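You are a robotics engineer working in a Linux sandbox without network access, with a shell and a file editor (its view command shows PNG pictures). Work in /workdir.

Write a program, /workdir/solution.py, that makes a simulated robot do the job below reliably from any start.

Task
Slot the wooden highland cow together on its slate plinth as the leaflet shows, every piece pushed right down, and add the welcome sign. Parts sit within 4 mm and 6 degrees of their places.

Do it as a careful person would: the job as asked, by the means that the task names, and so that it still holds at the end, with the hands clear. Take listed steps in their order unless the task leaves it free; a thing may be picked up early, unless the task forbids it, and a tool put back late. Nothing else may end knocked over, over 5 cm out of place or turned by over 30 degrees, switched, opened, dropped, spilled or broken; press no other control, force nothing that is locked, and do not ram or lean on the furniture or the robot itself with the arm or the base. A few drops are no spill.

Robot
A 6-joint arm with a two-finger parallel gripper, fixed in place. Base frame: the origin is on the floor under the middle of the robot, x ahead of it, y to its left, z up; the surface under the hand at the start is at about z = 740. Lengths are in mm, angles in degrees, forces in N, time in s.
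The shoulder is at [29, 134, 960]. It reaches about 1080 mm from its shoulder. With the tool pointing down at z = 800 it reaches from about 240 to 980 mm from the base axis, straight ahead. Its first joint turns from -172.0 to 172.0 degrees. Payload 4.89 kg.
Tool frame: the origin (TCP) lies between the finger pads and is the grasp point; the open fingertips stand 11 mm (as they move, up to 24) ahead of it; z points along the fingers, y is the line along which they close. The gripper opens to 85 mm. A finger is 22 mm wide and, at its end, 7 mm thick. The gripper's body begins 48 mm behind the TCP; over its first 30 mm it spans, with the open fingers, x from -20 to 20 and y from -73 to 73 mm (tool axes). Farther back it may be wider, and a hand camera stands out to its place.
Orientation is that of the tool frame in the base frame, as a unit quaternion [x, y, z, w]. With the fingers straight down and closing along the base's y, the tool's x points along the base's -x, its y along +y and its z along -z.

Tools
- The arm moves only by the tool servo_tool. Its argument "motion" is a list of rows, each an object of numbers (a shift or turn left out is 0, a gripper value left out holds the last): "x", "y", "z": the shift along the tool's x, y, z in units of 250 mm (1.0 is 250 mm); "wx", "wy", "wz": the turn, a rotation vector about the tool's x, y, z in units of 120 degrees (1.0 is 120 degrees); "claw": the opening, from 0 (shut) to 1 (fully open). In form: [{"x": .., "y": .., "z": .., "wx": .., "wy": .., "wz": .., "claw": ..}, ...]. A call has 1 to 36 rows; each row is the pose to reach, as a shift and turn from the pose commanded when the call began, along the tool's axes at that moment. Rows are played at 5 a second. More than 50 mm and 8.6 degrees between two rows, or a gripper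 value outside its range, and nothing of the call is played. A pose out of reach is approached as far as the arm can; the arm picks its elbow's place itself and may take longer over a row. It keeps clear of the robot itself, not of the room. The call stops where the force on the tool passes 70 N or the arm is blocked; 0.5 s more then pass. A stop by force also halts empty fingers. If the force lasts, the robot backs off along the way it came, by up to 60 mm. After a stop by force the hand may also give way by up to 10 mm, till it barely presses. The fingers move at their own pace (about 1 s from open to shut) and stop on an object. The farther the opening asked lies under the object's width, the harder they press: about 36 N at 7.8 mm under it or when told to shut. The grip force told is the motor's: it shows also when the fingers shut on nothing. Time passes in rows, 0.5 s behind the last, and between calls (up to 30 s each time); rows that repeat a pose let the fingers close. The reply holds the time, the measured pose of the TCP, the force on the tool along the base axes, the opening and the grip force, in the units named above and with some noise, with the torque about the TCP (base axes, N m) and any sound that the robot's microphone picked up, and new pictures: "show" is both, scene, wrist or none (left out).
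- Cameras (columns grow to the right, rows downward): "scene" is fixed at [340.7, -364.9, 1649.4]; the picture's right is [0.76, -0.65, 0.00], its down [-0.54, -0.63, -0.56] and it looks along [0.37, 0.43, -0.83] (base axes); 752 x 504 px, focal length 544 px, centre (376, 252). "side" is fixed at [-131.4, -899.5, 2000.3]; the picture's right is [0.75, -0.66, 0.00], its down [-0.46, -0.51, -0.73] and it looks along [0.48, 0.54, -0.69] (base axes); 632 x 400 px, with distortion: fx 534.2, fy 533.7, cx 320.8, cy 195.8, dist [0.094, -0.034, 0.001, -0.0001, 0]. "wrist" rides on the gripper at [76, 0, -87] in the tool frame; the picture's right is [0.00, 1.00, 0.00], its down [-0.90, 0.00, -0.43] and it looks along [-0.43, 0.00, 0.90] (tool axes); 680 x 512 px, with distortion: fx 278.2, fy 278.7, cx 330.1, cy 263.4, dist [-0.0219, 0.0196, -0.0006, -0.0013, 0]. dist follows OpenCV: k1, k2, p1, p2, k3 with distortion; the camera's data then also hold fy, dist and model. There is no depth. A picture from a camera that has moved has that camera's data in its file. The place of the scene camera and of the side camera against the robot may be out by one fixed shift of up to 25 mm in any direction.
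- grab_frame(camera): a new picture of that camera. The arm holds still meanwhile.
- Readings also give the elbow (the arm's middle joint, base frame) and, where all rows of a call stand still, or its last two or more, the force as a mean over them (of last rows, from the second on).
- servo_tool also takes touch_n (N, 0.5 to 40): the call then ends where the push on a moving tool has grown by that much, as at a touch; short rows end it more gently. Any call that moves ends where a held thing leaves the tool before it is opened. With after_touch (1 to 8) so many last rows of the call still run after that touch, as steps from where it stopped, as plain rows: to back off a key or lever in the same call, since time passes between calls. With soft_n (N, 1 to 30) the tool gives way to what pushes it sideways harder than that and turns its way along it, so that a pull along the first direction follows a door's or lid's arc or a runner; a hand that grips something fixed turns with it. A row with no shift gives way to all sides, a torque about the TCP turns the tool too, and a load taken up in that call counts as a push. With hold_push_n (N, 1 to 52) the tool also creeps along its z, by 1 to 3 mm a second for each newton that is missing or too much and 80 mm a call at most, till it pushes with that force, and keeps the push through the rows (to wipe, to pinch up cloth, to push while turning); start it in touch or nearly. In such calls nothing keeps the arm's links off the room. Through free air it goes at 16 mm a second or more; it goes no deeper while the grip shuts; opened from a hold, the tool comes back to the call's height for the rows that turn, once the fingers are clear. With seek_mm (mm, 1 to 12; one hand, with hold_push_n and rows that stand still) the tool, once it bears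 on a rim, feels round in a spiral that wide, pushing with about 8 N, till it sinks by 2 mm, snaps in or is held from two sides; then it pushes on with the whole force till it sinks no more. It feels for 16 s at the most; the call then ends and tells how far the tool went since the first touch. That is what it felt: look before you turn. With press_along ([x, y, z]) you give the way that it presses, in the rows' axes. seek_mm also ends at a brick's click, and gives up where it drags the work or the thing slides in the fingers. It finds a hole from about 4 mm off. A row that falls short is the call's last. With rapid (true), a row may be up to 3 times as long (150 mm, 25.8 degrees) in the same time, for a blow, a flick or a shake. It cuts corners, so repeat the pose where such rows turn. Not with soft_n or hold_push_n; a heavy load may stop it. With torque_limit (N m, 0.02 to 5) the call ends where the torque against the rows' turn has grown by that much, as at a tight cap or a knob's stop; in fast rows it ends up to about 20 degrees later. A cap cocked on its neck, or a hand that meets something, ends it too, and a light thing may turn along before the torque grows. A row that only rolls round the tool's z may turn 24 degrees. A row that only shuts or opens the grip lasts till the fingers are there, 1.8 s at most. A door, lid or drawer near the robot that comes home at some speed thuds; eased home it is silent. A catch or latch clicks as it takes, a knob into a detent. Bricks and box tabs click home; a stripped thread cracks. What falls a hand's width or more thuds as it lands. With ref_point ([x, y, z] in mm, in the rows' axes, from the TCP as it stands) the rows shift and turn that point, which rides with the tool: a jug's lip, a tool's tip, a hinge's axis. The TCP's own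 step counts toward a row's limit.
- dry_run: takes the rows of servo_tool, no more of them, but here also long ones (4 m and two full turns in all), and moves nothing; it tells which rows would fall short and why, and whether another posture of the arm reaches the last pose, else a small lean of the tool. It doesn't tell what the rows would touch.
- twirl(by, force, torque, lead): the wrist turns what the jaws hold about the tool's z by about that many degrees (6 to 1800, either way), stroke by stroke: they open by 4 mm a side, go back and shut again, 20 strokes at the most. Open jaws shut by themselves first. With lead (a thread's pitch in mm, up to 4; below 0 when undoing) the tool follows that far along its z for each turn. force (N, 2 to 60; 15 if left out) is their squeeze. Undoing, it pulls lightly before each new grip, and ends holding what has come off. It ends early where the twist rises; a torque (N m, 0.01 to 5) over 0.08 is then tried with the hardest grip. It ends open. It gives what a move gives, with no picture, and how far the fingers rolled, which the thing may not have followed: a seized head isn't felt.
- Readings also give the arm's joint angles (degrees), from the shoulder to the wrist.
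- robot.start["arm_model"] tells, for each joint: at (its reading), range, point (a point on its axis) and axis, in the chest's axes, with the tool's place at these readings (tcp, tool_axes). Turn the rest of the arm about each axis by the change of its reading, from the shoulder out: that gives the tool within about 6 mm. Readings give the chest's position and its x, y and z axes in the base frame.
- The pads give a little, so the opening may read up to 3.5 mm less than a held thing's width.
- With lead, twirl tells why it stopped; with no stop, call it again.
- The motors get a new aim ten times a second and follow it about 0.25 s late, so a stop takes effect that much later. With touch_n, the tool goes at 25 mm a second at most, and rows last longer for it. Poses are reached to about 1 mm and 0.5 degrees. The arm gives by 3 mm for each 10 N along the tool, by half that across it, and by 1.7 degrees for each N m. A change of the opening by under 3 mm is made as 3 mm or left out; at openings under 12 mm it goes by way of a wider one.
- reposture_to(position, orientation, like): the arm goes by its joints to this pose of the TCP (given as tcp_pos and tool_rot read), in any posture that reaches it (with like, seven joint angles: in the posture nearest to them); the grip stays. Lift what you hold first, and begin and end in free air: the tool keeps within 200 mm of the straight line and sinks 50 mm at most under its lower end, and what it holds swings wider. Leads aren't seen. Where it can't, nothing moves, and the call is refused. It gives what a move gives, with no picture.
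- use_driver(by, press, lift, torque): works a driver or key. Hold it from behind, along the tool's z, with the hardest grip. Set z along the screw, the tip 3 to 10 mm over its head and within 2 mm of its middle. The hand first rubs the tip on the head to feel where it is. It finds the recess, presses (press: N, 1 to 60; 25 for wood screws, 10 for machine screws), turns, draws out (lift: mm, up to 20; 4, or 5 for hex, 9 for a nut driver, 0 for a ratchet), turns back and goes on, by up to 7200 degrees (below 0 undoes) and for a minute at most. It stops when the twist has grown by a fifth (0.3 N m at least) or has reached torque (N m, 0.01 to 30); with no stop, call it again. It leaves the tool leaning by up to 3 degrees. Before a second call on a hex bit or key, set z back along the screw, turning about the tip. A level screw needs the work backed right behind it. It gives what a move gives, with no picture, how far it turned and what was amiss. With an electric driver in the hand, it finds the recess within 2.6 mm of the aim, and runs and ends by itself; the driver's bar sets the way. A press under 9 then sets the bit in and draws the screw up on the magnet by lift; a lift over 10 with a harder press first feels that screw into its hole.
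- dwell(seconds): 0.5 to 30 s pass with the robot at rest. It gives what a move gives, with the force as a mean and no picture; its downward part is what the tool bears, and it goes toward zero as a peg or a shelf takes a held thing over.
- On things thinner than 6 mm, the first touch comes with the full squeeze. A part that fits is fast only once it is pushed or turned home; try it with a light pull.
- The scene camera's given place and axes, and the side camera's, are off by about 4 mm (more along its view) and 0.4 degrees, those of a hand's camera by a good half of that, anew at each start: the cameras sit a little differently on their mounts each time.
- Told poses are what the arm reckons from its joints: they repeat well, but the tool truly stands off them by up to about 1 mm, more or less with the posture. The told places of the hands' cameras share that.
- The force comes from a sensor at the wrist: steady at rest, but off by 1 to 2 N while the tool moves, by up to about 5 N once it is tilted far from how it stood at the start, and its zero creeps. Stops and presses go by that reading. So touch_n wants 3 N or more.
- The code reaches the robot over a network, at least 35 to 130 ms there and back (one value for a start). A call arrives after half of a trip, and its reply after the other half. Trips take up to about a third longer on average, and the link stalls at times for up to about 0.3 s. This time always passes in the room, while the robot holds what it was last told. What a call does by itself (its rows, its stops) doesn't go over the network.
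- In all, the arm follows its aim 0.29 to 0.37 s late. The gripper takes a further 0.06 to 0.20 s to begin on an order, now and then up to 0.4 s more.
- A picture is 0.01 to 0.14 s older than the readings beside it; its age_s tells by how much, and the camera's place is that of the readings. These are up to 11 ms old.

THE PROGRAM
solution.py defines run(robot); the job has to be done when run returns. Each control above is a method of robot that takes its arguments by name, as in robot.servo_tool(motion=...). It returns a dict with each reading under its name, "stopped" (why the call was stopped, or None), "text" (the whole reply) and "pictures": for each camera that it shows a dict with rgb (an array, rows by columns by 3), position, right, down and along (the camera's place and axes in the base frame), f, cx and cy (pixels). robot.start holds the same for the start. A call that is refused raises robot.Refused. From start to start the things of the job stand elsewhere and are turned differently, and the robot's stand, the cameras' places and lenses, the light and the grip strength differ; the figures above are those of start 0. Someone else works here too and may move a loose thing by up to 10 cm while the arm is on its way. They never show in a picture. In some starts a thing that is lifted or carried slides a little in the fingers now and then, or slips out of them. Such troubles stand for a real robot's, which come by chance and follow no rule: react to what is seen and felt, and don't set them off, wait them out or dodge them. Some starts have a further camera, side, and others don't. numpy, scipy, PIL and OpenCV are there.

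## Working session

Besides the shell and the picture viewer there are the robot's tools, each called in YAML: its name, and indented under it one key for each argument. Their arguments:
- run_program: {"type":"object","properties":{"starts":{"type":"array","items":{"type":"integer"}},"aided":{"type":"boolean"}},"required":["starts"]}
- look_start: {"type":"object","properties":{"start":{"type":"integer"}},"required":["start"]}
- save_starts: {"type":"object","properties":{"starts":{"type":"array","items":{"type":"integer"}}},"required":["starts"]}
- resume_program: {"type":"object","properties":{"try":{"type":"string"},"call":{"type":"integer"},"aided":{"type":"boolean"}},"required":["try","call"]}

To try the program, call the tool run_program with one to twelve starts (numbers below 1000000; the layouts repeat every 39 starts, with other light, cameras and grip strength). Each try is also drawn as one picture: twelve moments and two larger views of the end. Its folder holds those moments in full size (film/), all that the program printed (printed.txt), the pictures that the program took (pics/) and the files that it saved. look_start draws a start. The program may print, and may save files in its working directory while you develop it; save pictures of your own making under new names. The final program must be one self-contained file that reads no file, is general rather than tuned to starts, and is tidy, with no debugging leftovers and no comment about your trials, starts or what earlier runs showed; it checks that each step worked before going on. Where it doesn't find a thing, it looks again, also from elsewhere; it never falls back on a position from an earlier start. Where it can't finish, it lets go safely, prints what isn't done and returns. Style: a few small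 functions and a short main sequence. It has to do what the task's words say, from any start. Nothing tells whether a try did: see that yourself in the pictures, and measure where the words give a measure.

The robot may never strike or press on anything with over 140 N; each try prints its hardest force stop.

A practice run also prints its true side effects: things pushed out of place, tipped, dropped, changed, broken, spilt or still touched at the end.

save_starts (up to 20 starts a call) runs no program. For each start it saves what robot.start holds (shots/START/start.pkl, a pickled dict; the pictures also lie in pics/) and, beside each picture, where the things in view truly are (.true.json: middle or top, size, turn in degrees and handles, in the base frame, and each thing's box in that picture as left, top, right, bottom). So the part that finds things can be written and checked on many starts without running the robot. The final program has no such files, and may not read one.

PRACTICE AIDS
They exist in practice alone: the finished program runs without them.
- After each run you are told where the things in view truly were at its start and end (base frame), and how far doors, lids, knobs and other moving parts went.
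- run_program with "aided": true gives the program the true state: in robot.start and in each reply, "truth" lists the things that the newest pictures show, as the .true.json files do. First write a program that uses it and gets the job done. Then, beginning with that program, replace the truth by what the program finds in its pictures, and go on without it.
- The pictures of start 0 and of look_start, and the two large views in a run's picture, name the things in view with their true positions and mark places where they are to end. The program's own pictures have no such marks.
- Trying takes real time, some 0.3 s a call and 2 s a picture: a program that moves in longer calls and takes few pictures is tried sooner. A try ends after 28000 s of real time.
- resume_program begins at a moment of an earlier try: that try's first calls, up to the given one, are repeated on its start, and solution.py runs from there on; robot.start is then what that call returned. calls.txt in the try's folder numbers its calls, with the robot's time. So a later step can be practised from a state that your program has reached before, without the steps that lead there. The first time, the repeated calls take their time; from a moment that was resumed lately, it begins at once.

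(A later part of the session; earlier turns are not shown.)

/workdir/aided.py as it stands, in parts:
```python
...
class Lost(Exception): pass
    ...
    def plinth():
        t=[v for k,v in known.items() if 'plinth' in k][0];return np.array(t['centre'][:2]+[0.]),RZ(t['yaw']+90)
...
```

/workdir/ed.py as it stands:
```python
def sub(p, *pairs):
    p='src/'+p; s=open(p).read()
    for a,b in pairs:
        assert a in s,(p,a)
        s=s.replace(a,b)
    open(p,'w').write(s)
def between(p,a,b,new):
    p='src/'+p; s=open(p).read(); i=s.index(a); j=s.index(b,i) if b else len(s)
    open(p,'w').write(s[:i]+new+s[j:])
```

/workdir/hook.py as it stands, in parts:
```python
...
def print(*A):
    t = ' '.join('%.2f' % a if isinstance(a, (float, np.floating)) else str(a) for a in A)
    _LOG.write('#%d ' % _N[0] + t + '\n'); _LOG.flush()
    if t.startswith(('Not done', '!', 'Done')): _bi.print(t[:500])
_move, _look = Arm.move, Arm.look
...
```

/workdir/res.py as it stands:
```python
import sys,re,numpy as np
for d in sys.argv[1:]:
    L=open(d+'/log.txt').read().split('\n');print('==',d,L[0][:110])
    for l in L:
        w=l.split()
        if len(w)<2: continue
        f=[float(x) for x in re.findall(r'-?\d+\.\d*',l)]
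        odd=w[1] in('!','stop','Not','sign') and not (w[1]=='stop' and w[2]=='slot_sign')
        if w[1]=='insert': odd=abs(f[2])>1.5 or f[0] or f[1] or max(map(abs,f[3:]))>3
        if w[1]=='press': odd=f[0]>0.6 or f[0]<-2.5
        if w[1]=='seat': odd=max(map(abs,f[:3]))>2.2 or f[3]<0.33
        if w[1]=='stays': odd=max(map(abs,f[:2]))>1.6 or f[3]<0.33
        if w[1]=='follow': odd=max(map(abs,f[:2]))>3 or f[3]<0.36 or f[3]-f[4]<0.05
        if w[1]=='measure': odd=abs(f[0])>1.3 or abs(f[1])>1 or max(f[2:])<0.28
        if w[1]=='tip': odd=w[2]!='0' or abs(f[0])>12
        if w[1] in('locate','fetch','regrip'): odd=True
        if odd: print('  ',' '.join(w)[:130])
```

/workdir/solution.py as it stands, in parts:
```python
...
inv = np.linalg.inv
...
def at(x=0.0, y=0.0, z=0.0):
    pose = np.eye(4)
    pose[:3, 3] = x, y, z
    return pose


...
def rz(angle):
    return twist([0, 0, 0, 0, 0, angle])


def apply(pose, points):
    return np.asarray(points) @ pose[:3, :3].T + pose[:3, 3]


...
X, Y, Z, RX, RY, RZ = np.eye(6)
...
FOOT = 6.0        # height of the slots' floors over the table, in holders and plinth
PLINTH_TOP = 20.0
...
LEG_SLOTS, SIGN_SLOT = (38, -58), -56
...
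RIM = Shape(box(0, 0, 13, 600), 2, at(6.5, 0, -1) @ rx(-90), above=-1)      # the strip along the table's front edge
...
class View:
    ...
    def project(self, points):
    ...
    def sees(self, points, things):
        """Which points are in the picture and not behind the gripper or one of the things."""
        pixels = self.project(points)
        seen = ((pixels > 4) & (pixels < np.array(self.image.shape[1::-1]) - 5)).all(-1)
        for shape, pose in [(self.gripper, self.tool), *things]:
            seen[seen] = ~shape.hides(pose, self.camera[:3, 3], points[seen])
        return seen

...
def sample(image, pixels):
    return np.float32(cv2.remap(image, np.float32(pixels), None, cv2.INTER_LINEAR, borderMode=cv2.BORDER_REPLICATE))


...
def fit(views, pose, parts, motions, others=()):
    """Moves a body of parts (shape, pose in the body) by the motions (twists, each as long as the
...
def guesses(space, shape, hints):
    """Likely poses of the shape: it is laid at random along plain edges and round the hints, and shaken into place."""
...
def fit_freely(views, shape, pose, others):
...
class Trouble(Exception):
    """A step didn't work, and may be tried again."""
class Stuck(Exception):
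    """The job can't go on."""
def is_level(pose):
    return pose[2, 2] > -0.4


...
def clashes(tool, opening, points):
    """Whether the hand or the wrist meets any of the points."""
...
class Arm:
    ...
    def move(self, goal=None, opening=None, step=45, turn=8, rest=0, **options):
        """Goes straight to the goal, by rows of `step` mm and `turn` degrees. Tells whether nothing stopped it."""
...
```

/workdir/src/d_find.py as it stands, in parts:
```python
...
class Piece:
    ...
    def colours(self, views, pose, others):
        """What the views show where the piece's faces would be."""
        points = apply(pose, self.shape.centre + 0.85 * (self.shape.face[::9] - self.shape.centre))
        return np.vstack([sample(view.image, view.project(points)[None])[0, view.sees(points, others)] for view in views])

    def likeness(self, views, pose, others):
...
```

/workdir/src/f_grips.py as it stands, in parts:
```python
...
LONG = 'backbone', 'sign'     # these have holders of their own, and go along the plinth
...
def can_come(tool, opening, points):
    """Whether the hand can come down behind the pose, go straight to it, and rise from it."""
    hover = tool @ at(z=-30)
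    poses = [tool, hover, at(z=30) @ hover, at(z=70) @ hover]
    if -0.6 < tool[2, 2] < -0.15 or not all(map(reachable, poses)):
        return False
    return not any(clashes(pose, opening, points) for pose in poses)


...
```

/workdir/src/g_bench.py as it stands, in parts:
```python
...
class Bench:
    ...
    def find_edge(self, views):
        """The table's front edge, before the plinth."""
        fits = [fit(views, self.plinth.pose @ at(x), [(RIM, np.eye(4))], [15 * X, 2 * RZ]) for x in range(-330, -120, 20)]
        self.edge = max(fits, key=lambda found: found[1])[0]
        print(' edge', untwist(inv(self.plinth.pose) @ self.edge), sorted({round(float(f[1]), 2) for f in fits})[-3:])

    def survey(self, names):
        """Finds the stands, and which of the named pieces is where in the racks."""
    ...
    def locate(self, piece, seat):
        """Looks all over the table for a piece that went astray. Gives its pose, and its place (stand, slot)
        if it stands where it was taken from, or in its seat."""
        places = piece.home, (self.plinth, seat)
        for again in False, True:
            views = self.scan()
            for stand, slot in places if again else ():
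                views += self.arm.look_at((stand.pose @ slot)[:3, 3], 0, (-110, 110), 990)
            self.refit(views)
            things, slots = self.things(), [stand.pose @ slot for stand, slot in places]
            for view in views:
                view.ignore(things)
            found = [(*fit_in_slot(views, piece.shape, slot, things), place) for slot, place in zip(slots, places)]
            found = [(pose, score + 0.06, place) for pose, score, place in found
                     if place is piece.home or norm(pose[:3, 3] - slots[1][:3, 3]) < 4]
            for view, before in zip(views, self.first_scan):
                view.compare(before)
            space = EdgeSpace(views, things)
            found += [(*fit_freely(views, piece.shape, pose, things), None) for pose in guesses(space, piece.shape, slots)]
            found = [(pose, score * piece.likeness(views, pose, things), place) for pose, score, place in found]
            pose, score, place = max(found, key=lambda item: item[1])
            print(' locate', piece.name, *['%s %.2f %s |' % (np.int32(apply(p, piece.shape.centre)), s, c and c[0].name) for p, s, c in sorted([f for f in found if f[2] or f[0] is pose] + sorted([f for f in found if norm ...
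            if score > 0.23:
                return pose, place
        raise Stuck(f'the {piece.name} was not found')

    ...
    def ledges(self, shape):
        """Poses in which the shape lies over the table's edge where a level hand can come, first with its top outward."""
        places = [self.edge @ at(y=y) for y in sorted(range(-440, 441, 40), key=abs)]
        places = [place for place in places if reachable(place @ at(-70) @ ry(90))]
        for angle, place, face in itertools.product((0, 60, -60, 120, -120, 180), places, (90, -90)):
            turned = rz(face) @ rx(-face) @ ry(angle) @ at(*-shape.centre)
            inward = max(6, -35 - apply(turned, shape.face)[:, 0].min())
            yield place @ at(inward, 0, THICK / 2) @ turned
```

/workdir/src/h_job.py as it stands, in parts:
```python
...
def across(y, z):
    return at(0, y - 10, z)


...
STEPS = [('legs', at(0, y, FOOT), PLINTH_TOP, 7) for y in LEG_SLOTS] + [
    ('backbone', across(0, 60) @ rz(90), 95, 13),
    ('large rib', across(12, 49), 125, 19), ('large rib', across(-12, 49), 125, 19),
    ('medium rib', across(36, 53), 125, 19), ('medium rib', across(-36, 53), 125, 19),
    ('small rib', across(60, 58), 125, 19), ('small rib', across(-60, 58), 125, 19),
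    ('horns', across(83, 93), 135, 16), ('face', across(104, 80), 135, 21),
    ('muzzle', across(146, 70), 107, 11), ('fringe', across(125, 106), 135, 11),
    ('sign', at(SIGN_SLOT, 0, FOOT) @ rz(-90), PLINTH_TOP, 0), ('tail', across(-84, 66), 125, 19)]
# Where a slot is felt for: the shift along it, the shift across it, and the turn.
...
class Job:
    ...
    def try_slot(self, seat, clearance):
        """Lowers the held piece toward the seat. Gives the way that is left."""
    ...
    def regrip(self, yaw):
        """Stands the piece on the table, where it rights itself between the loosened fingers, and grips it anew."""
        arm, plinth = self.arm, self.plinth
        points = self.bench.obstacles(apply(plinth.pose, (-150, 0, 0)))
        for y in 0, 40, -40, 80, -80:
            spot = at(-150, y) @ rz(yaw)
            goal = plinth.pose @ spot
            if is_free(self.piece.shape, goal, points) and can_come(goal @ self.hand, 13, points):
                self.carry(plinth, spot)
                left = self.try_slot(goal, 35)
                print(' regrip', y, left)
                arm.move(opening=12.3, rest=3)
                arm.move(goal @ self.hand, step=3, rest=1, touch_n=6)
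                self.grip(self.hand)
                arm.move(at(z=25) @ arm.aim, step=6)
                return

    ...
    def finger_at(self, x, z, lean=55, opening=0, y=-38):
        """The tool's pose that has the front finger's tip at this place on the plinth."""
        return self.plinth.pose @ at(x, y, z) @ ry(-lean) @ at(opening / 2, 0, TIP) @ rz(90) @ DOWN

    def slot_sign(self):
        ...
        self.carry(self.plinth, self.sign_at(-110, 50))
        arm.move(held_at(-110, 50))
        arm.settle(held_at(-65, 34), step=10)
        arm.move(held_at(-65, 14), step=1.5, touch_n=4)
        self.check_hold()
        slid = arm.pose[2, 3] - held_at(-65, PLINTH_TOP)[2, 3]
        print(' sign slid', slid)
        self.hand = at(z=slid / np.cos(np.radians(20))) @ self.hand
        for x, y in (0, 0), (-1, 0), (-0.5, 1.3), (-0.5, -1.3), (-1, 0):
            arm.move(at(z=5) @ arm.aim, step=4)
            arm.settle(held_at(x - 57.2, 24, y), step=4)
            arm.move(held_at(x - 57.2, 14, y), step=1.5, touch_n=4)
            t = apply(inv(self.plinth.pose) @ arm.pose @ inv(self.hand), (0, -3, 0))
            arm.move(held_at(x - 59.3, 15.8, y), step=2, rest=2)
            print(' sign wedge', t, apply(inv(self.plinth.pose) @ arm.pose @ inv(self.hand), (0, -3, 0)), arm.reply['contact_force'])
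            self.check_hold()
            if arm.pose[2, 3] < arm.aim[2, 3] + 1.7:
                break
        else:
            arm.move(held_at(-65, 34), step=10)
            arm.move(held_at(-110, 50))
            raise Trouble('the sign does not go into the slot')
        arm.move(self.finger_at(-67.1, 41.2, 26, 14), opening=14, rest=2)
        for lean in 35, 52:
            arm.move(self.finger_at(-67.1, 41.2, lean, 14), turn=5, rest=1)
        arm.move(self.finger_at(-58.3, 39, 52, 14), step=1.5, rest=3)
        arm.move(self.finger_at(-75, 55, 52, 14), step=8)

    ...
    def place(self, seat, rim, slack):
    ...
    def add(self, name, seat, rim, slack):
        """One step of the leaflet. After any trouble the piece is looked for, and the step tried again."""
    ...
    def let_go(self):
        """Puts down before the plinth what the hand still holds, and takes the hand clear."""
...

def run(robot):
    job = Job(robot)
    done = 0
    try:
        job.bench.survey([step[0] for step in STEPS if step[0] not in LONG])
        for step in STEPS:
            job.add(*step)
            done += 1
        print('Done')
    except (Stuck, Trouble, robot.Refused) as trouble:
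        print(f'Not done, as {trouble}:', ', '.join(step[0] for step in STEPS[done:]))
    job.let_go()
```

run_program:
  starts: [120,122,123,125]
  aided: true

```text
start 120: the program ran to its end; ended at 425 s after 163 calls; force stops 0; side effects: none; picture: runs/041_start120/film.png
truly, at the start (base frame, mm): large rib middle [710.0, 374.0, 794.0], turned -8.0 degrees; pair of legs middle [705.0, 341.0, 790.0], turned -8.0 degrees; cow face middle [700.0, 307.0, 780.0], turned -8.0 degrees; small rib middle [696.0, 273.0, 783.0], turned -8.0 degrees; cow muzzle middle [691.0, 240.0, 767.0], turned -8.0 degrees; medium rib middle [686.0, 206.0, 789.0], turned -8.0 degrees; cow tail middle [695.0, -227.0, 778.0], turned 9.0 degrees; medium rib middle [701.0, -261.0, 789.0], turned 9.0 degrees; pair of horns middle [706.0, -294.0, 783.0], turned 9.0 degrees; pair of legs middle [711.0, -328.0, 790.0], turned 9.0 degrees; small rib middle [716.0, -362.0, 783.0], turned 9.0 degrees; cow fringe middle [721.0, -395.0, 769.0], turned 9.0 degrees; large rib middle [726.0, -429.0, 794.0], turned 9.0 degrees; cow backbone middle [820.0, 375.0, 783.0], turned -81.0 degrees; welcome sign middle [862.0, -270.0, 765.0], turned -113.0 degrees; slotted holder middle [698.0, 290.0, 749.0], turned -98.0 degrees
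truly, at the end (base frame, mm): large rib middle [710.0, 374.0, 794.0], turned -8.0 degrees; pair of legs middle [705.0, 341.0, 790.0], turned -8.0 degrees; cow face middle [700.0, 307.0, 780.0], turned -8.0 degrees; small rib middle [696.0, 273.0, 783.0], turned -8.0 degrees; cow muzzle middle [691.0, 240.0, 767.0], turned -8.0 degrees; medium rib middle [686.0, 206.0, 789.0], turned -8.0 degrees; cow tail middle [695.0, -227.0, 778.0], turned 9.0 degrees; medium rib middle [701.0, -261.0, 789.0], turned 9.0 degrees; pair of horns middle [706.0, -294.0, 783.0], turned 9.0 degrees; pair of legs middle [711.0, -328.0, 790.0], turned 9.0 degrees; small rib middle [716.0, -362.0, 783.0], turned 9.0 degrees; cow fringe middle [721.0, -395.0, 769.0], turned 9.0 degrees; large rib middle [726.0, -429.0, 794.0], turned 9.0 degrees; cow backbone middle [820.0, 375.0, 783.0], turned -81.0 degrees; welcome sign middle [734.0, 0.0, 765.0], turned -90.0 degrees; slate plinth middle [790.0, 0.0, 750.0], turned -90.0 degrees
! SLIDE 6 3 3.70
! Trouble: the sign is not in the hand

start 122: the program ran to its end; ended at 178 s after 81 calls; force stops 0; side effects: none; picture: runs/041_start122/film.png
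truly, at the start (base frame, mm): large rib middle [739.0, 299.0, 794.0], turned -14.0 degrees; pair of legs middle [731.0, 266.0, 790.0], turned -14.0 degrees; cow face middle [723.0, 233.0, 780.0], turned -14.0 degrees; small rib middle [714.0, 200.0, 783.0], turned -14.0 degrees; cow muzzle middle [706.0, 167.0, 767.0], turned -14.0 degrees; medium rib middle [697.0, 134.0, 789.0], turned -14.0 degrees; cow tail middle [655.0, -278.0, 778.0], turned 20.0 degrees; medium rib middle [667.0, -310.0, 789.0], turned 20.0 degrees; pair of horns middle [678.0, -342.0, 783.0], turned 20.0 degrees; pair of legs middle [689.0, -374.0, 790.0], turned 20.0 degrees; small rib middle [701.0, -406.0, 783.0], turned 20.0 degrees; cow fringe middle [712.0, -438.0, 769.0], turned 20.0 degrees; large rib middle [724.0, -470.0, 794.0], turned 20.0 degrees; cow backbone middle [859.0, 244.0, 783.0], turned -104.0 degrees; welcome sign middle [958.0, -320.0, 765.0], turned -114.0 degrees; slotted holder middle [689.0, -374.0, 749.0], turned -70.0 degrees
truly, at the end (base frame, mm): large rib middle [739.0, 299.0, 794.0], turned -14.0 degrees; pair of legs middle [731.0, 266.0, 790.0], turned -14.0 degrees; cow face middle [723.0, 233.0, 780.0], turned -14.0 degrees; small rib middle [714.0, 200.0, 783.0], turned -14.0 degrees; cow muzzle middle [706.0, 167.0, 767.0], turned -14.0 degrees; medium rib middle [697.0, 134.0, 789.0], turned -14.0 degrees; cow tail middle [655.0, -278.0, 778.0], turned 20.0 degrees; medium rib middle [667.0, -310.0, 789.0], turned 20.0 degrees; pair of horns middle [678.0, -342.0, 783.0], turned 20.0 degrees; pair of legs middle [689.0, -374.0, 790.0], turned 20.0 degrees; small rib middle [701.0, -406.0, 783.0], turned 20.0 degrees; cow fringe middle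 [712.0, -438.0, 769.0], turned 20.0 degrees; large rib middle [724.0, -470.0, 794.0], turned 20.0 degrees; cow backbone middle [859.0, 244.0, 783.0], turned -104.0 degrees; welcome sign middle [734.0, -100.0, 765.0], turned -90.0 degrees; slate plinth middle [790.0, -100.0, 750.0], turned -90.0 degrees
! SLIDE 8 2 -2

start 123: the program ran to its end; ended at 184 s after 86 calls; force stops 0; side effects: none; picture: runs/041_start123/film.png
truly, at the start (base frame, mm): large rib middle [756.0, 311.0, 794.0], turned -19.0 degrees; pair of legs middle [744.0, 279.0, 790.0], turned -19.0 degrees; cow face middle [733.0, 247.0, 780.0], turned -19.0 degrees; small rib middle [722.0, 215.0, 783.0], turned -19.0 degrees; cow muzzle middle [710.0, 182.0, 767.0], turned -19.0 degrees; medium rib middle [699.0, 150.0, 789.0], turned -19.0 degrees; cow tail middle [679.0, -307.0, 778.0], turned 28.0 degrees; medium rib middle [695.0, -337.0, 789.0], turned 28.0 degrees; pair of horns middle [710.0, -367.0, 783.0], turned 28.0 degrees; pair of legs middle [726.0, -397.0, 790.0], turned 28.0 degrees; small rib middle [742.0, -427.0, 783.0], turned 28.0 degrees; cow fringe middle [758.0, -457.0, 769.0], turned 28.0 degrees; large rib middle [774.0, -487.0, 794.0], turned 28.0 degrees; cow backbone middle [1023.0, 208.0, 783.0], turned -100.0 degrees; welcome sign middle [890.0, -414.0, 765.0], turned -86.0 degrees; slotted holder middle [727.0, 231.0, 749.0], turned -109.0 degrees
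truly, at the end (base frame, mm): large rib middle [756.0, 311.0, 794.0], turned -19.0 degrees; pair of legs middle [744.0, 279.0, 790.0], turned -19.0 degrees; cow face middle [733.0, 247.0, 780.0], turned -19.0 degrees; small rib middle [722.0, 215.0, 783.0], turned -19.0 degrees; cow muzzle middle [710.0, 182.0, 767.0], turned -19.0 degrees; medium rib middle [699.0, 150.0, 789.0], turned -19.0 degrees; cow tail middle [679.0, -307.0, 778.0], turned 28.0 degrees; medium rib middle [695.0, -337.0, 789.0], turned 28.0 degrees; pair of horns middle [710.0, -367.0, 783.0], turned 28.0 degrees; pair of legs middle [726.0, -397.0, 790.0], turned 28.0 degrees; small rib middle [742.0, -427.0, 783.0], turned 28.0 degrees; cow fringe middle [758.0, -457.0, 769.0], turned 28.0 degrees; large rib middle [774.0, -487.0, 794.0], turned 28.0 degrees; cow backbone middle [1023.0, 208.0, 783.0], turned -100.0 degrees; welcome sign middle [784.0, -100.0, 765.0], turned -90.0 degrees; slate plinth middle [840.0, -100.0, 750.0], turned -90.0 degrees
! SLIDE 3 2 0

start 125: the program ran to its end; ended at 177 s after 81 calls; force stops 0; side effects: none; picture: runs/041_start125/film.png
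truly, at the start (base frame, mm): large rib middle [781.0, 364.0, 794.0], turned 9.0 degrees; pair of legs middle [786.0, 330.0, 790.0], turned 9.0 degrees; cow face middle [792.0, 297.0, 780.0], turned 9.0 degrees; small rib middle [797.0, 263.0, 783.0], turned 9.0 degrees; cow muzzle middle [802.0, 230.0, 767.0], turned 9.0 degrees; medium rib middle [808.0, 196.0, 789.0], turned 9.0 degrees; cow tail middle [766.0, -211.0, 778.0], turned -20.0 degrees; medium rib middle [754.0, -243.0, 789.0], turned -20.0 degrees; pair of horns middle [743.0, -274.0, 783.0], turned -20.0 degrees; pair of legs middle [731.0, -306.0, 790.0], turned -20.0 degrees; small rib middle [719.0, -338.0, 783.0], turned -20.0 degrees; cow fringe middle [707.0, -370.0, 769.0], turned -20.0 degrees; large rib middle [695.0, -402.0, 794.0], turned -20.0 degrees; cow backbone middle [981.0, 318.0, 783.0], turned -91.0 degrees; welcome sign middle [869.0, -296.0, 765.0], turned -77.0 degrees; slotted holder middle [731.0, -306.0, 749.0], turned -110.0 degrees
truly, at the end (base frame, mm): large rib middle [781.0, 364.0, 794.0], turned 9.0 degrees; pair of legs middle [786.0, 330.0, 790.0], turned 9.0 degrees; cow face middle [792.0, 297.0, 780.0], turned 9.0 degrees; small rib middle [797.0, 263.0, 783.0], turned 9.0 degrees; cow muzzle middle [802.0, 230.0, 767.0], turned 9.0 degrees; medium rib middle [808.0, 196.0, 789.0], turned 9.0 degrees; cow tail middle [766.0, -211.0, 778.0], turned -20.0 degrees; medium rib middle [754.0, -243.0, 789.0], turned -20.0 degrees; pair of horns middle [743.0, -274.0, 783.0], turned -20.0 degrees; pair of legs middle [731.0, -306.0, 790.0], turned -20.0 degrees; small rib middle [719.0, -338.0, 783.0], turned -20.0 degrees; cow fringe middle [707.0, -370.0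, 769.0], turned -20.0 degrees; large rib middle [695.0, -402.0, 794.0], turned -20.0 degrees; cow backbone middle [981.0, 318.0, 783.0], turned -91.0 degrees; welcome sign middle [784.0, 0.0, 765.0], turned -90.0 degrees; slate plinth middle [840.0, 0.0, 750.0], turned -90.0 degrees
! SLIDE 2 3 -3
```

```bash
cd /workdir && python res.py runs/041* | grep -v " stop " | cut -c1-150
```

```text
== runs/041_start120 #26 plinth [790.53   0.87] -0.10 mount [-1.31  0.14  2.18  0.19 -0.26 -0.11]
   #38 ! SLIDE 6 3 3.70
   #41 ! Trouble: the sign is not in the hand
   #63 locate sign [ 792 -244 743] 0.73 None | [ 792 -244 743] 0.69 None | [ 863 -264 764] 0.15 sign's holder | [733 0 764] 0.13 plin
   #63 fetch 120 axis [-0.09 -0.33 -0.94] at [-0.65 -3.06 19. ] 50.00 to None [563.01 153.62 765.27] [ 0. 0.34 -0.94]
   #101 locate sign [563 163 743] 0.76 None | [562 162 743] 0.73 None | [ 862 -264 764] 0.15 sign's holder | [733 0 764] 0.11 plinth 
   #101 fetch 148 axis [ 1. -0. -0.] at [-0. 0. 27.58] 16 to sign's holder [ 862.56 -268.62 797.7 ] [-0. -0. -1.]
   #129 measure sign [-2.75 -0.02] 0.65
   #139 sign slid -0.26
   #143 sign wedge [-57.21 0.09 18.95] [-58.47 0.06 16.56] [2.4, 0.9, 2.3]
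   #151 sign press -38 0.02 [-1.0, -0.5, 0.3]
   #155 sign press 38 -0.08 [-1.3, 0.3, 1.0]
== runs/041_start122 #26 plinth [ 789.98 -100.6 ] -0.13 mount [ 0.19 -0.34 -0.84 -0.06 -0.1  -0.05]
   #38 tip 10 tilt -0.00
   #39 ! SLIDE 8 2 -2
   #46 sign slid 2.94
   #50 sign wedge [-57.27 -0.36 18.68] [-58.36 -0.2 16.71] [2.9, 0.7, 0.7]
   #58 sign press -38 2.42 [-0.9, 3.5, 0.1]
   #62 sign press 38 14.02 [-0.6, 3.9, -0.5]
   #71 sign press 38 0.02 [-0.9, 3.6, 0.0]
   #75 sign press -38 0.02 [-0.2, 3.4, -0.5]
== runs/041_start123 #27 plinth [ 840.78 -101.07] -0.11 mount [ 0.44 -0.93  2.19 -0.07  0.17  0.07]
   #39 tip 11 tilt -0.00
   #40 ! SLIDE 3 2 0
   #47 sign slid 3.24
   #51 sign wedge [-57.66 -0.25 18.96] [-58.79 0.03 18.19] [1.6, -0.8, 3.9]
   #55 sign wedge [-57.97 -0.23 17.9 ] [-59.08 0.08 17.62] [3.6, -0.3, 4.4]
   #63 sign press -38 3.22 [-0.4, -0.1, 3.1]
   #67 sign press 38 14.02 [-0.6, -0.3, 2.6]
   #76 sign press 38 0.52 [-0.2, 0.8, 2.4]
   #80 sign press -38 0.42 [-0.3, 0.5, 3.5]
== runs/041_start125 #27 plinth [840.55   0.02] -0.23 mount [-2.19 -0.41  3.14  0.18 -0.21 -0.07]
   #39 ! SLIDE 2 3 -3
   #46 sign slid 2.74
   #50 sign wedge [-56.82 0.26 19.2 ] [-58.59 0.22 16.49] [2.4, 1.4, 1.8]
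   #58 sign press -38 2.82 [-1.5, 1.0, 2.9]
   #62 sign press 38 13.12 [-1.4, 1.0, 2.6]
   #71 sign press 38 -0.28 [-1.1, 1.0, 2.8]
   #75 sign press -38 -0.48 [-1.5, 1.2, 3.2]
   #80 seat sign [ 0.55 -0.96 2.53] 0.62
```

```bash
cd /workdir && cp -r src src_v4 && grep -n -E "raise (Trouble|Stuck)|print\(" src/*.py | cut -c1-150
```

```text
src/f_grips.py:22:    raise Trouble(f'the {piece.name} is out of reach')
src/g_bench.py:54:                print('plinth', plinth.pose[:2, 3], yaw_of(plinth.pose), 'mount', untwist(self.arm.mount))
src/g_bench.py:62:        print(' edge', untwist(inv(self.plinth.pose) @ self.edge), sorted({round(float(f[1]), 2) for f in fits})[-3:])
src/g_bench.py:75:            raise Stuck('the kit was not found')
src/g_bench.py:93:            print(' follow', stand.name, untwist(inv(known) @ pose)[[0, 1, 5]], score, max([s for p, s in rivals if norm(p[:3, 3] - 
src/g_bench.py:102:            print('! moved', stand.name)
src/g_bench.py:103:        raise Trouble(f'the {stand.name} was not found')
src/g_bench.py:107:        print(' stays', stand.name, untwist(inv(stand.pose) @ pose)[[0, 1, 5]], score)
src/g_bench.py:115:        print(' measure', piece.name, untwist(inv(stand.pose @ piece.slot) @ pose)[[0, 3]], score)
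src/g_bench.py:117:            raise Trouble(f'the {piece.name} is not in its slot')
src/g_bench.py:125:        print(' seat', piece.name, untwist(inv(pose) @ found)[:3], score)
src/g_bench.py:159:            print(' locate', piece.name, *['%s %.2f %s |' % (np.int32(apply(p, piece.shape.centre)), s, c and c[0].name) for p, s, 
src/g_bench.py:162:        raise Stuck(f'the {piece.name} was not found')
src/h_job.py:35:            raise Trouble(f'the {self.piece.name} is not in the hand')
src/h_job.py:39:        print(' grip', self.piece.name, self.arm.reply['opening'])
src/h_job.py:56:            raise Trouble(f'the {piece.stand.name} does not stay in its place')
src/h_job.py:59:            raise Trouble(f'the fingers did not get round the {piece.name}')
src/h_job.py:62:        print(' tip', tip, 'tilt', np.degrees(np.arcsin(hand[0, 2])))
src/h_job.py:96:            print(' insert', self.piece.name, centre + shift, left, self.arm.reply['contact_force'])
src/h_job.py:114:                print(' regrip', y, left)
src/h_job.py:131:                raise Trouble(f'the {self.piece.name} does not go into the slot')
src/h_job.py:152:        print(' press', piece.name, high, arm.reply['contact_force'])
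src/h_job.py:155:            raise Trouble(f'the {piece.name} does not go right down')
src/h_job.py:180:        print(' sign slid', slid)
src/h_job.py:188:            print(' sign wedge', t, apply(inv(self.plinth.pose) @ arm.pose @ inv(self.hand), (0, -3, 0)), arm.reply['contact_force'])
src/h_job.py:195:            raise Trouble('the sign does not go into the slot')
src/h_job.py:209:        print(' sign press', y, high, arm.reply['contact_force'])
src/h_job.py:228:            raise Trouble('the sign is not in its slot')
src/h_job.py:254:                raise Trouble(f'the {self.piece.name} does not go into the {place[0].name}')
src/h_job.py:267:        print(' fetch drag', plan and (plan[0][:3, 3], plan[0][:3, 2], plan[1]))
src/h_job.py:275:        print(' fetch dragged', arm.pose[:3, 3], arm.reply['contact_force'], arm.reply['stopped'])
src/h_job.py:285:        print(' fetch', len(grips), *((' axis', (pose @ plan[0])[:3, 2], 'at', apply(plan[0], (0, 0, tip_at(plan[1]))), plan[1], 'to'
src/h_job.py:291:            raise Stuck(f'there is no way to take the {self.piece.name}')
src/h_job.py:300:            raise Trouble(f'the fingers did not get round the {self.piece.name}')
src/h_job.py:305:            raise Trouble(f'the {self.piece.name} is not held as planned')
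src/h_job.py:316:                raise Stuck(f'there is no place for the {self.piece.name}')
src/h_job.py:333:            raise Trouble(f'the {piece.name} does not sit right')
src/h_job.py:347:                print(f'! Trouble: {trouble}')
src/h_job.py:349:        raise Stuck(f'the {name} could not be put in')
src/h_job.py:371:        print('Done')
src/h_job.py:373:        print(f'Not done, as {trouble}:', ', '.join(step[0] for step in STEPS[done:]))
```

```bash
cd /workdir && ls v | head -60; ls runs | head -14; ls runs/00[1-5]*/pics | head -40
```

```text
a.png
b.png
c.png
c0.pkl
c1.pkl
c10.pkl
c11.pkl
c12.pkl
c13.pkl
c14.pkl
c15.pkl
c16.pkl
c17.pkl
c18.pkl
c19.pkl
c2.pkl
c20.pkl
c21.pkl
c22.pkl
c23.pkl
c24.pkl
c25.pkl
c26.pkl
c27.pkl
c28.pkl
c29.pkl
c3.pkl
c30.pkl
c31.pkl
c32.pkl
c33.pkl
c34.pkl
c35.pkl
c36.pkl
c37.pkl
c38.pkl
c39.pkl
c4.pkl
c40.pkl
c41.pkl
c5.pkl
c6.pkl
c7.pkl
c8.pkl
c9.pkl
d.png
h.png
loc0.pkl
loc1.pkl
loc10.pkl
loc11.pkl
loc12.pkl
loc13.pkl
loc14.pkl
loc15.pkl
loc16.pkl
loc17.pkl
loc2.pkl
loc20.pkl
loc21.pkl
002_start1
004_start0
005_start0
006_start7
007_start7
008_start0
009_start0
010_start7
011_start7
012_start38
012_start7
013_start38
013_start7
014_start0
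runs/002_start1/pics:
000_scene.json
000_scene.png
000_side.json
000_side.png
000_wrist.json
000_wrist.png

runs/004_start0/pics:
000_scene.json
000_scene.png
000_side.json
000_side.png
000_wrist.json
000_wrist.png
001_wrist.json
001_wrist.png
002_wrist.json
002_wrist.png
003_wrist.json
003_wrist.png
005_wrist.json
005_wrist.png
006_wrist.json
006_wrist.png
007_wrist.json
007_wrist.png
009_wrist.json
009_wrist.png

runs/005_start0/pics:
000_scene.json
000_scene.png
000_side.json
000_side.png
000_wrist.json
000_wrist.png
001_wrist.json
001_wrist.png
002_wrist.json
```

```bash
cd /workdir && python - <<'E'
import cv2,glob,numpy as np,json
best=[]
for f in glob.glob('runs/00[4-9]*/pics/*wrist.png')+glob.glob('runs/01[01]*/pics/*wrist.png'):
    im=cv2.imread(f); best.append(((im.min(2)>190).mean(),f))
best.sort(reverse=True); print(best[:5])
im=cv2.imread(best[0][1]); cv2.imwrite('v/a.png',cv2.resize(cv2.rotate(im,cv2.ROTATE_180),None,fx=2,fy=2,interpolation=cv2.INTER_CUBIC))
E
```

```text
[(np.float64(0.2810489430147059), 'runs/004_start0/pics/007_wrist.png'), (np.float64(0.20096794577205881), 'runs/005_start0/pics/001_wrist.png'), (np.float64(0.18952780330882352), 'runs/004_start0/pics/009_wrist.png'), (np.float64(0.18263729319852942), 'runs/004_start0/pics/006_wrist.png'), (np.float64(0.16800034466911765), 'runs/004_start0/pics/002_wrist.png')]
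```

View /workdir/v/a.png

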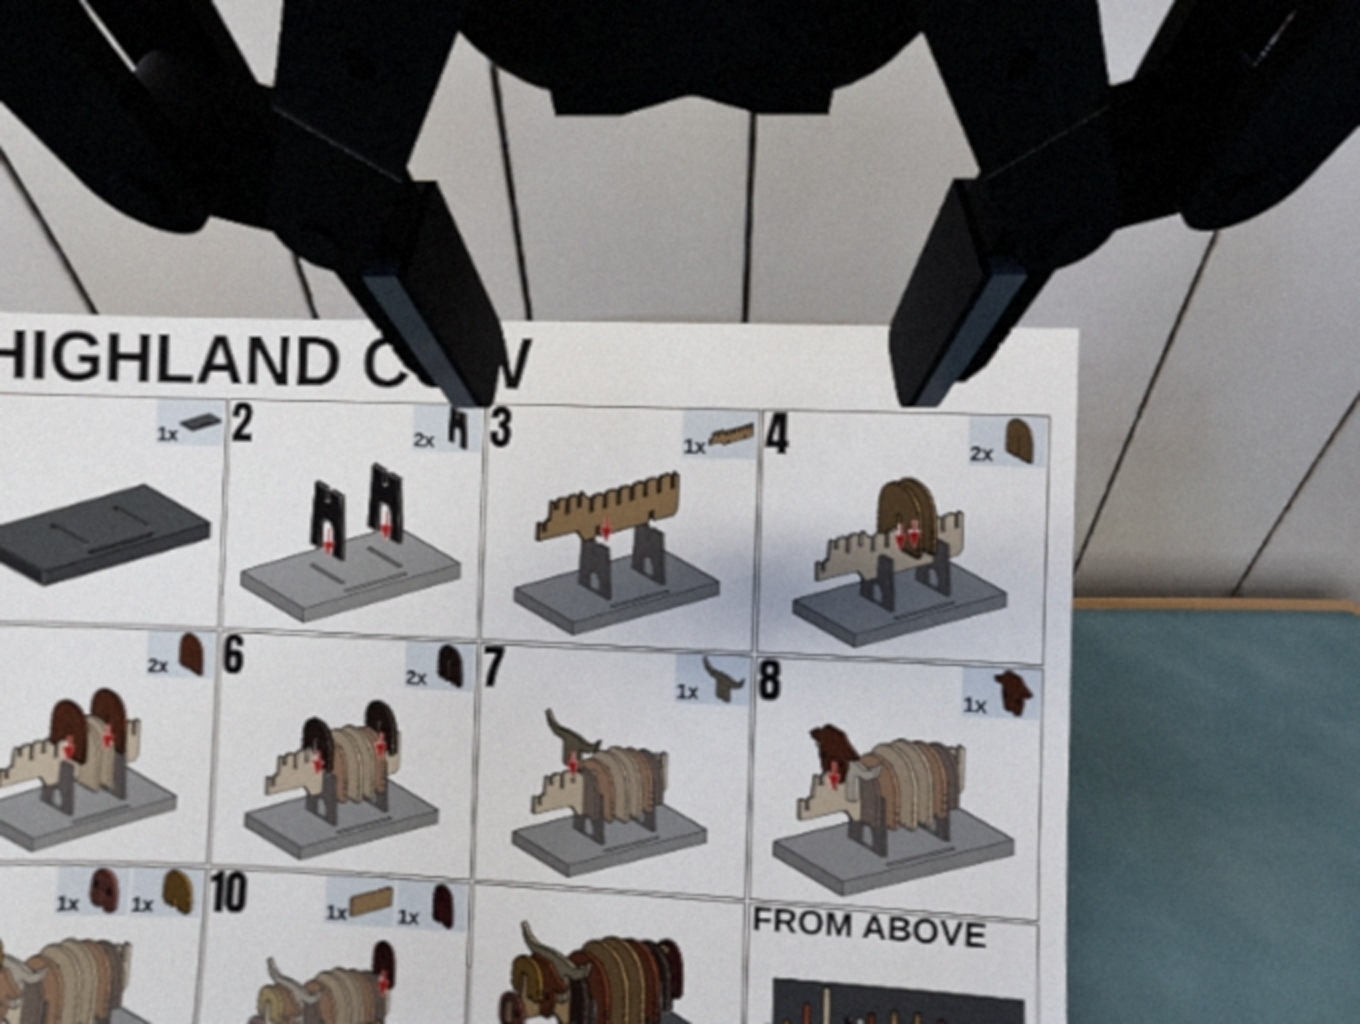

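```bash
cd /workdir && python - <<'E'
from ed import *
sub('f_grips.py',("raise Trouble(f'the {piece.name} is out of reach')","raise Trouble('no grip is in reach')"),
('''    poses = [tool, hover, at(z=30) @ hover, at(z=70) @ hover]
    if -0.6 < tool[2, 2] < -0.15 or not all(map(reachable, poses)):
        return False
    return not any(clashes(pose, opening, points) for pose in poses)
''','''    poses = [tool, hover, at(z=30) @ hover, at(z=70) @ hover]
    if -0.6 < tool[2, 2] < -0.15 or not all(map(reachable, poses if is_level(tool) else (tool, at(z=10) @ hover))):
        return False
    return not any(clashes(pose, opening, points) for pose in poses)
'''))
sub('g_bench.py',("print('plinth',","print(' plinth',"),("print('! moved', stand.name)","print(f'The {stand.name} has been moved')"),
("raise Trouble(f'the {piece.name} is not in its slot')","raise Trouble('not seen in its slot')"),
("raise Stuck(f'the {piece.name} was not found')","raise Stuck('a piece is lost')"),
('''        fits = [fit(views, self.plinth.pose @ at(x), [(RIM, np.eye(4))], [15 * X, 2 * RZ]) for x in range(-330, -120, 20)]
''','''        fits = [fit(views, self.plinth.pose @ at(x), [(RIM, np.eye(4))], [15 * X, 2 * RZ])
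                for x in range(-330, -120, 20)]
'''),
('''            found += [(*fit_freely(views, piece.shape, pose, things), None) for pose in guesses(space, piece.shape, slots)]
''','''            found += [(*fit_freely(views, piece.shape, pose, things), None)
                      for pose in guesses(space, piece.shape, slots)]
'''),
('''"""Poses in which the shape lies over the table's edge where a level hand can come, first with its top outward."""''',
'''"""Poses in which the shape lies over the table's edge within a level hand's reach, first with its top out."""'''))
sub('h_job.py',
("""    ('sign', at(SIGN_SLOT, 0, FOOT) @ rz(-90), PLINTH_TOP, 0), ('tail', across(-84, 66), 125, 19)]""",
"""    ('tail', across(-84, 66), 125, 19), ('sign', at(SIGN_SLOT, 0, FOOT) @ rz(-90), PLINTH_TOP, 0)]"""),
("raise Trouble(f'the {self.piece.name} is not in the hand')","raise Trouble('the hand is empty')"),
("raise Trouble(f'the fingers did not get round the {piece.name}')","raise Trouble('the fingers met something')"),
("raise Trouble(f'the fingers did not get round the {self.piece.name}')","raise Trouble('the fingers met something')"),
("raise Trouble(f'the {self.piece.name} does not go into the slot')","raise Trouble('stuck over its seat')"),
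("raise Trouble(f'the {piece.name} does not go right down')","raise Trouble('not right down')"),
("raise Trouble('the sign does not go into the slot')","raise Trouble('stuck over its seat')"),
("raise Trouble('the sign is not in its slot')","raise Trouble('not right down')"),
("raise Trouble(f'the {self.piece.name} does not go into the {place[0].name}')","raise Trouble(f'stuck over the {place[0].name}')"),
("raise Stuck(f'there is no way to take the {self.piece.name}')","raise Stuck('a piece lies where it can not be gripped')"),
("raise Trouble(f'the {self.piece.name} is not held as planned')","raise Trouble('not held as planned')"),
("raise Stuck(f'there is no place for the {self.piece.name}')","raise Stuck('there is no slot to put a piece back in')"),
("raise Trouble(f'the {piece.name} does not sit right')","raise Trouble('not seen in its seat')"),
("print(f'! Trouble: {trouble}')","print(f'Trouble with the {name}: {trouble}')"),
("raise Stuck(f'the {name} could not be put in')","raise Stuck('a step keeps failing')"),
('''                left = self.try_slot(goal, 35)
                print(' regrip', y, left)
''','''                self.try_slot(goal, 35)
                print(' regrip', y, arm.pose[2, 3] - (goal @ self.hand)[2, 3])
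'''),
('''            t = apply(inv(self.plinth.pose) @ arm.pose @ inv(self.hand), (0, -3, 0))
''',''),("print(' sign wedge', t, ","print(' sign wedge', "),
("(-0.5, 1.3), (-0.5, -1.3), (-1, 0):","(-0.5, 1.3), (-0.5, -1.3), (-1, 0), (-0.5, 4):"),
("arm.move(self.finger_at(-67.1, 41.2, 26, 14), opening=14, rest=2)","arm.move(self.finger_at(-67.1, 41.2, 26, 14), opening=14, rest=2)"))
between('h_job.py','def run(robot):',None,'''def run(robot):
    job = Job(robot)
    steps = list(STEPS)
    try:
        job.bench.survey([name for name, *_ in STEPS if name not in LONG])
        while steps:
            job.add(*steps[0])
            del steps[0]
        print('Done')
    except (Stuck, Trouble, robot.Refused) as reason:
        print(f'Stopped, as {reason}. Not done:', ', '.join(name for name, *_ in steps))
    try:
        job.let_go()
    except robot.Refused as reason:
        print(f'The hand could not be taken clear: {reason}')
''')
sub('../hook.py',("('Not done', '!', 'Done')","('Stopped', '!', 'Done', 'Trouble', 'The ')"))
sub('../res.py',("('!','stop','Not','sign')","('!','stop','Stopped','sign','Trouble','The')"),("odd=abs(f[2])>1.5 or f[0] or f[1] or max(map(abs,f[3:]))>3","odd=abs(f[3])>2 or f[0] or f[1] or f[2]"),
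("    if w[1] in('locate'","    if w[1]=='sign': odd=(w[2]=='press' and abs(f[0])>1.5) or (w[2]=='slid' and abs(f[0])>2)\n        if w[1]=='stop' and w[2] in ('lower','press_end'): odd=False\n        if w[1] in('locate'"))
E
cat > build.sh <<'E'
#!/bin/sh
cd /workdir
if [ "$1" = final ]; then cat src/*.py | grep -v "^ *print(' " > solution.py; else cat src/*.py hook.py $1 > solution.py; fi
python -m py_compile solution.py
E
./build.sh final; awk 'length>120 {print FILENAME": "FNR": "length}' solution.py; grep -n "print(" solution.py; wc -l solution.py; python -m pyflakes solution.py 2>&1 | head
```

```text
solution.py: 404: 122
1025:            print(f'The {stand.name} has been moved')
1432:                print(f'Trouble with the {name}: {trouble}')
1456:        print('Done')
1458:        print(f'Stopped, as {reason}. Not done:', ', '.join(name for name, *_ in steps))
1462:        print(f'The hand could not be taken clear: {reason}')
1462 solution.py
python3.13: No module named pyflakes
```

```bash
cd /workdir && sed -n 404p solution.py && python - <<'E'
from ed import *
sub('d_find.py',('''        return np.vstack([sample(view.image, view.project(points)[None])[0, view.sees(points, others)] for view in views])''','''        return np.vstack([sample(view.image, view.project(points)[None])[0, view.sees(points, others)]
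                          for view in views])'''))
E
./build.sh; cat > fin.py <<'E'
# checks the end state in a run's last truth (aided runs)
E
```

```text
        return np.vstack([sample(view.image, view.project(points)[None])[0, view.sees(points, others)] for view in views])
```

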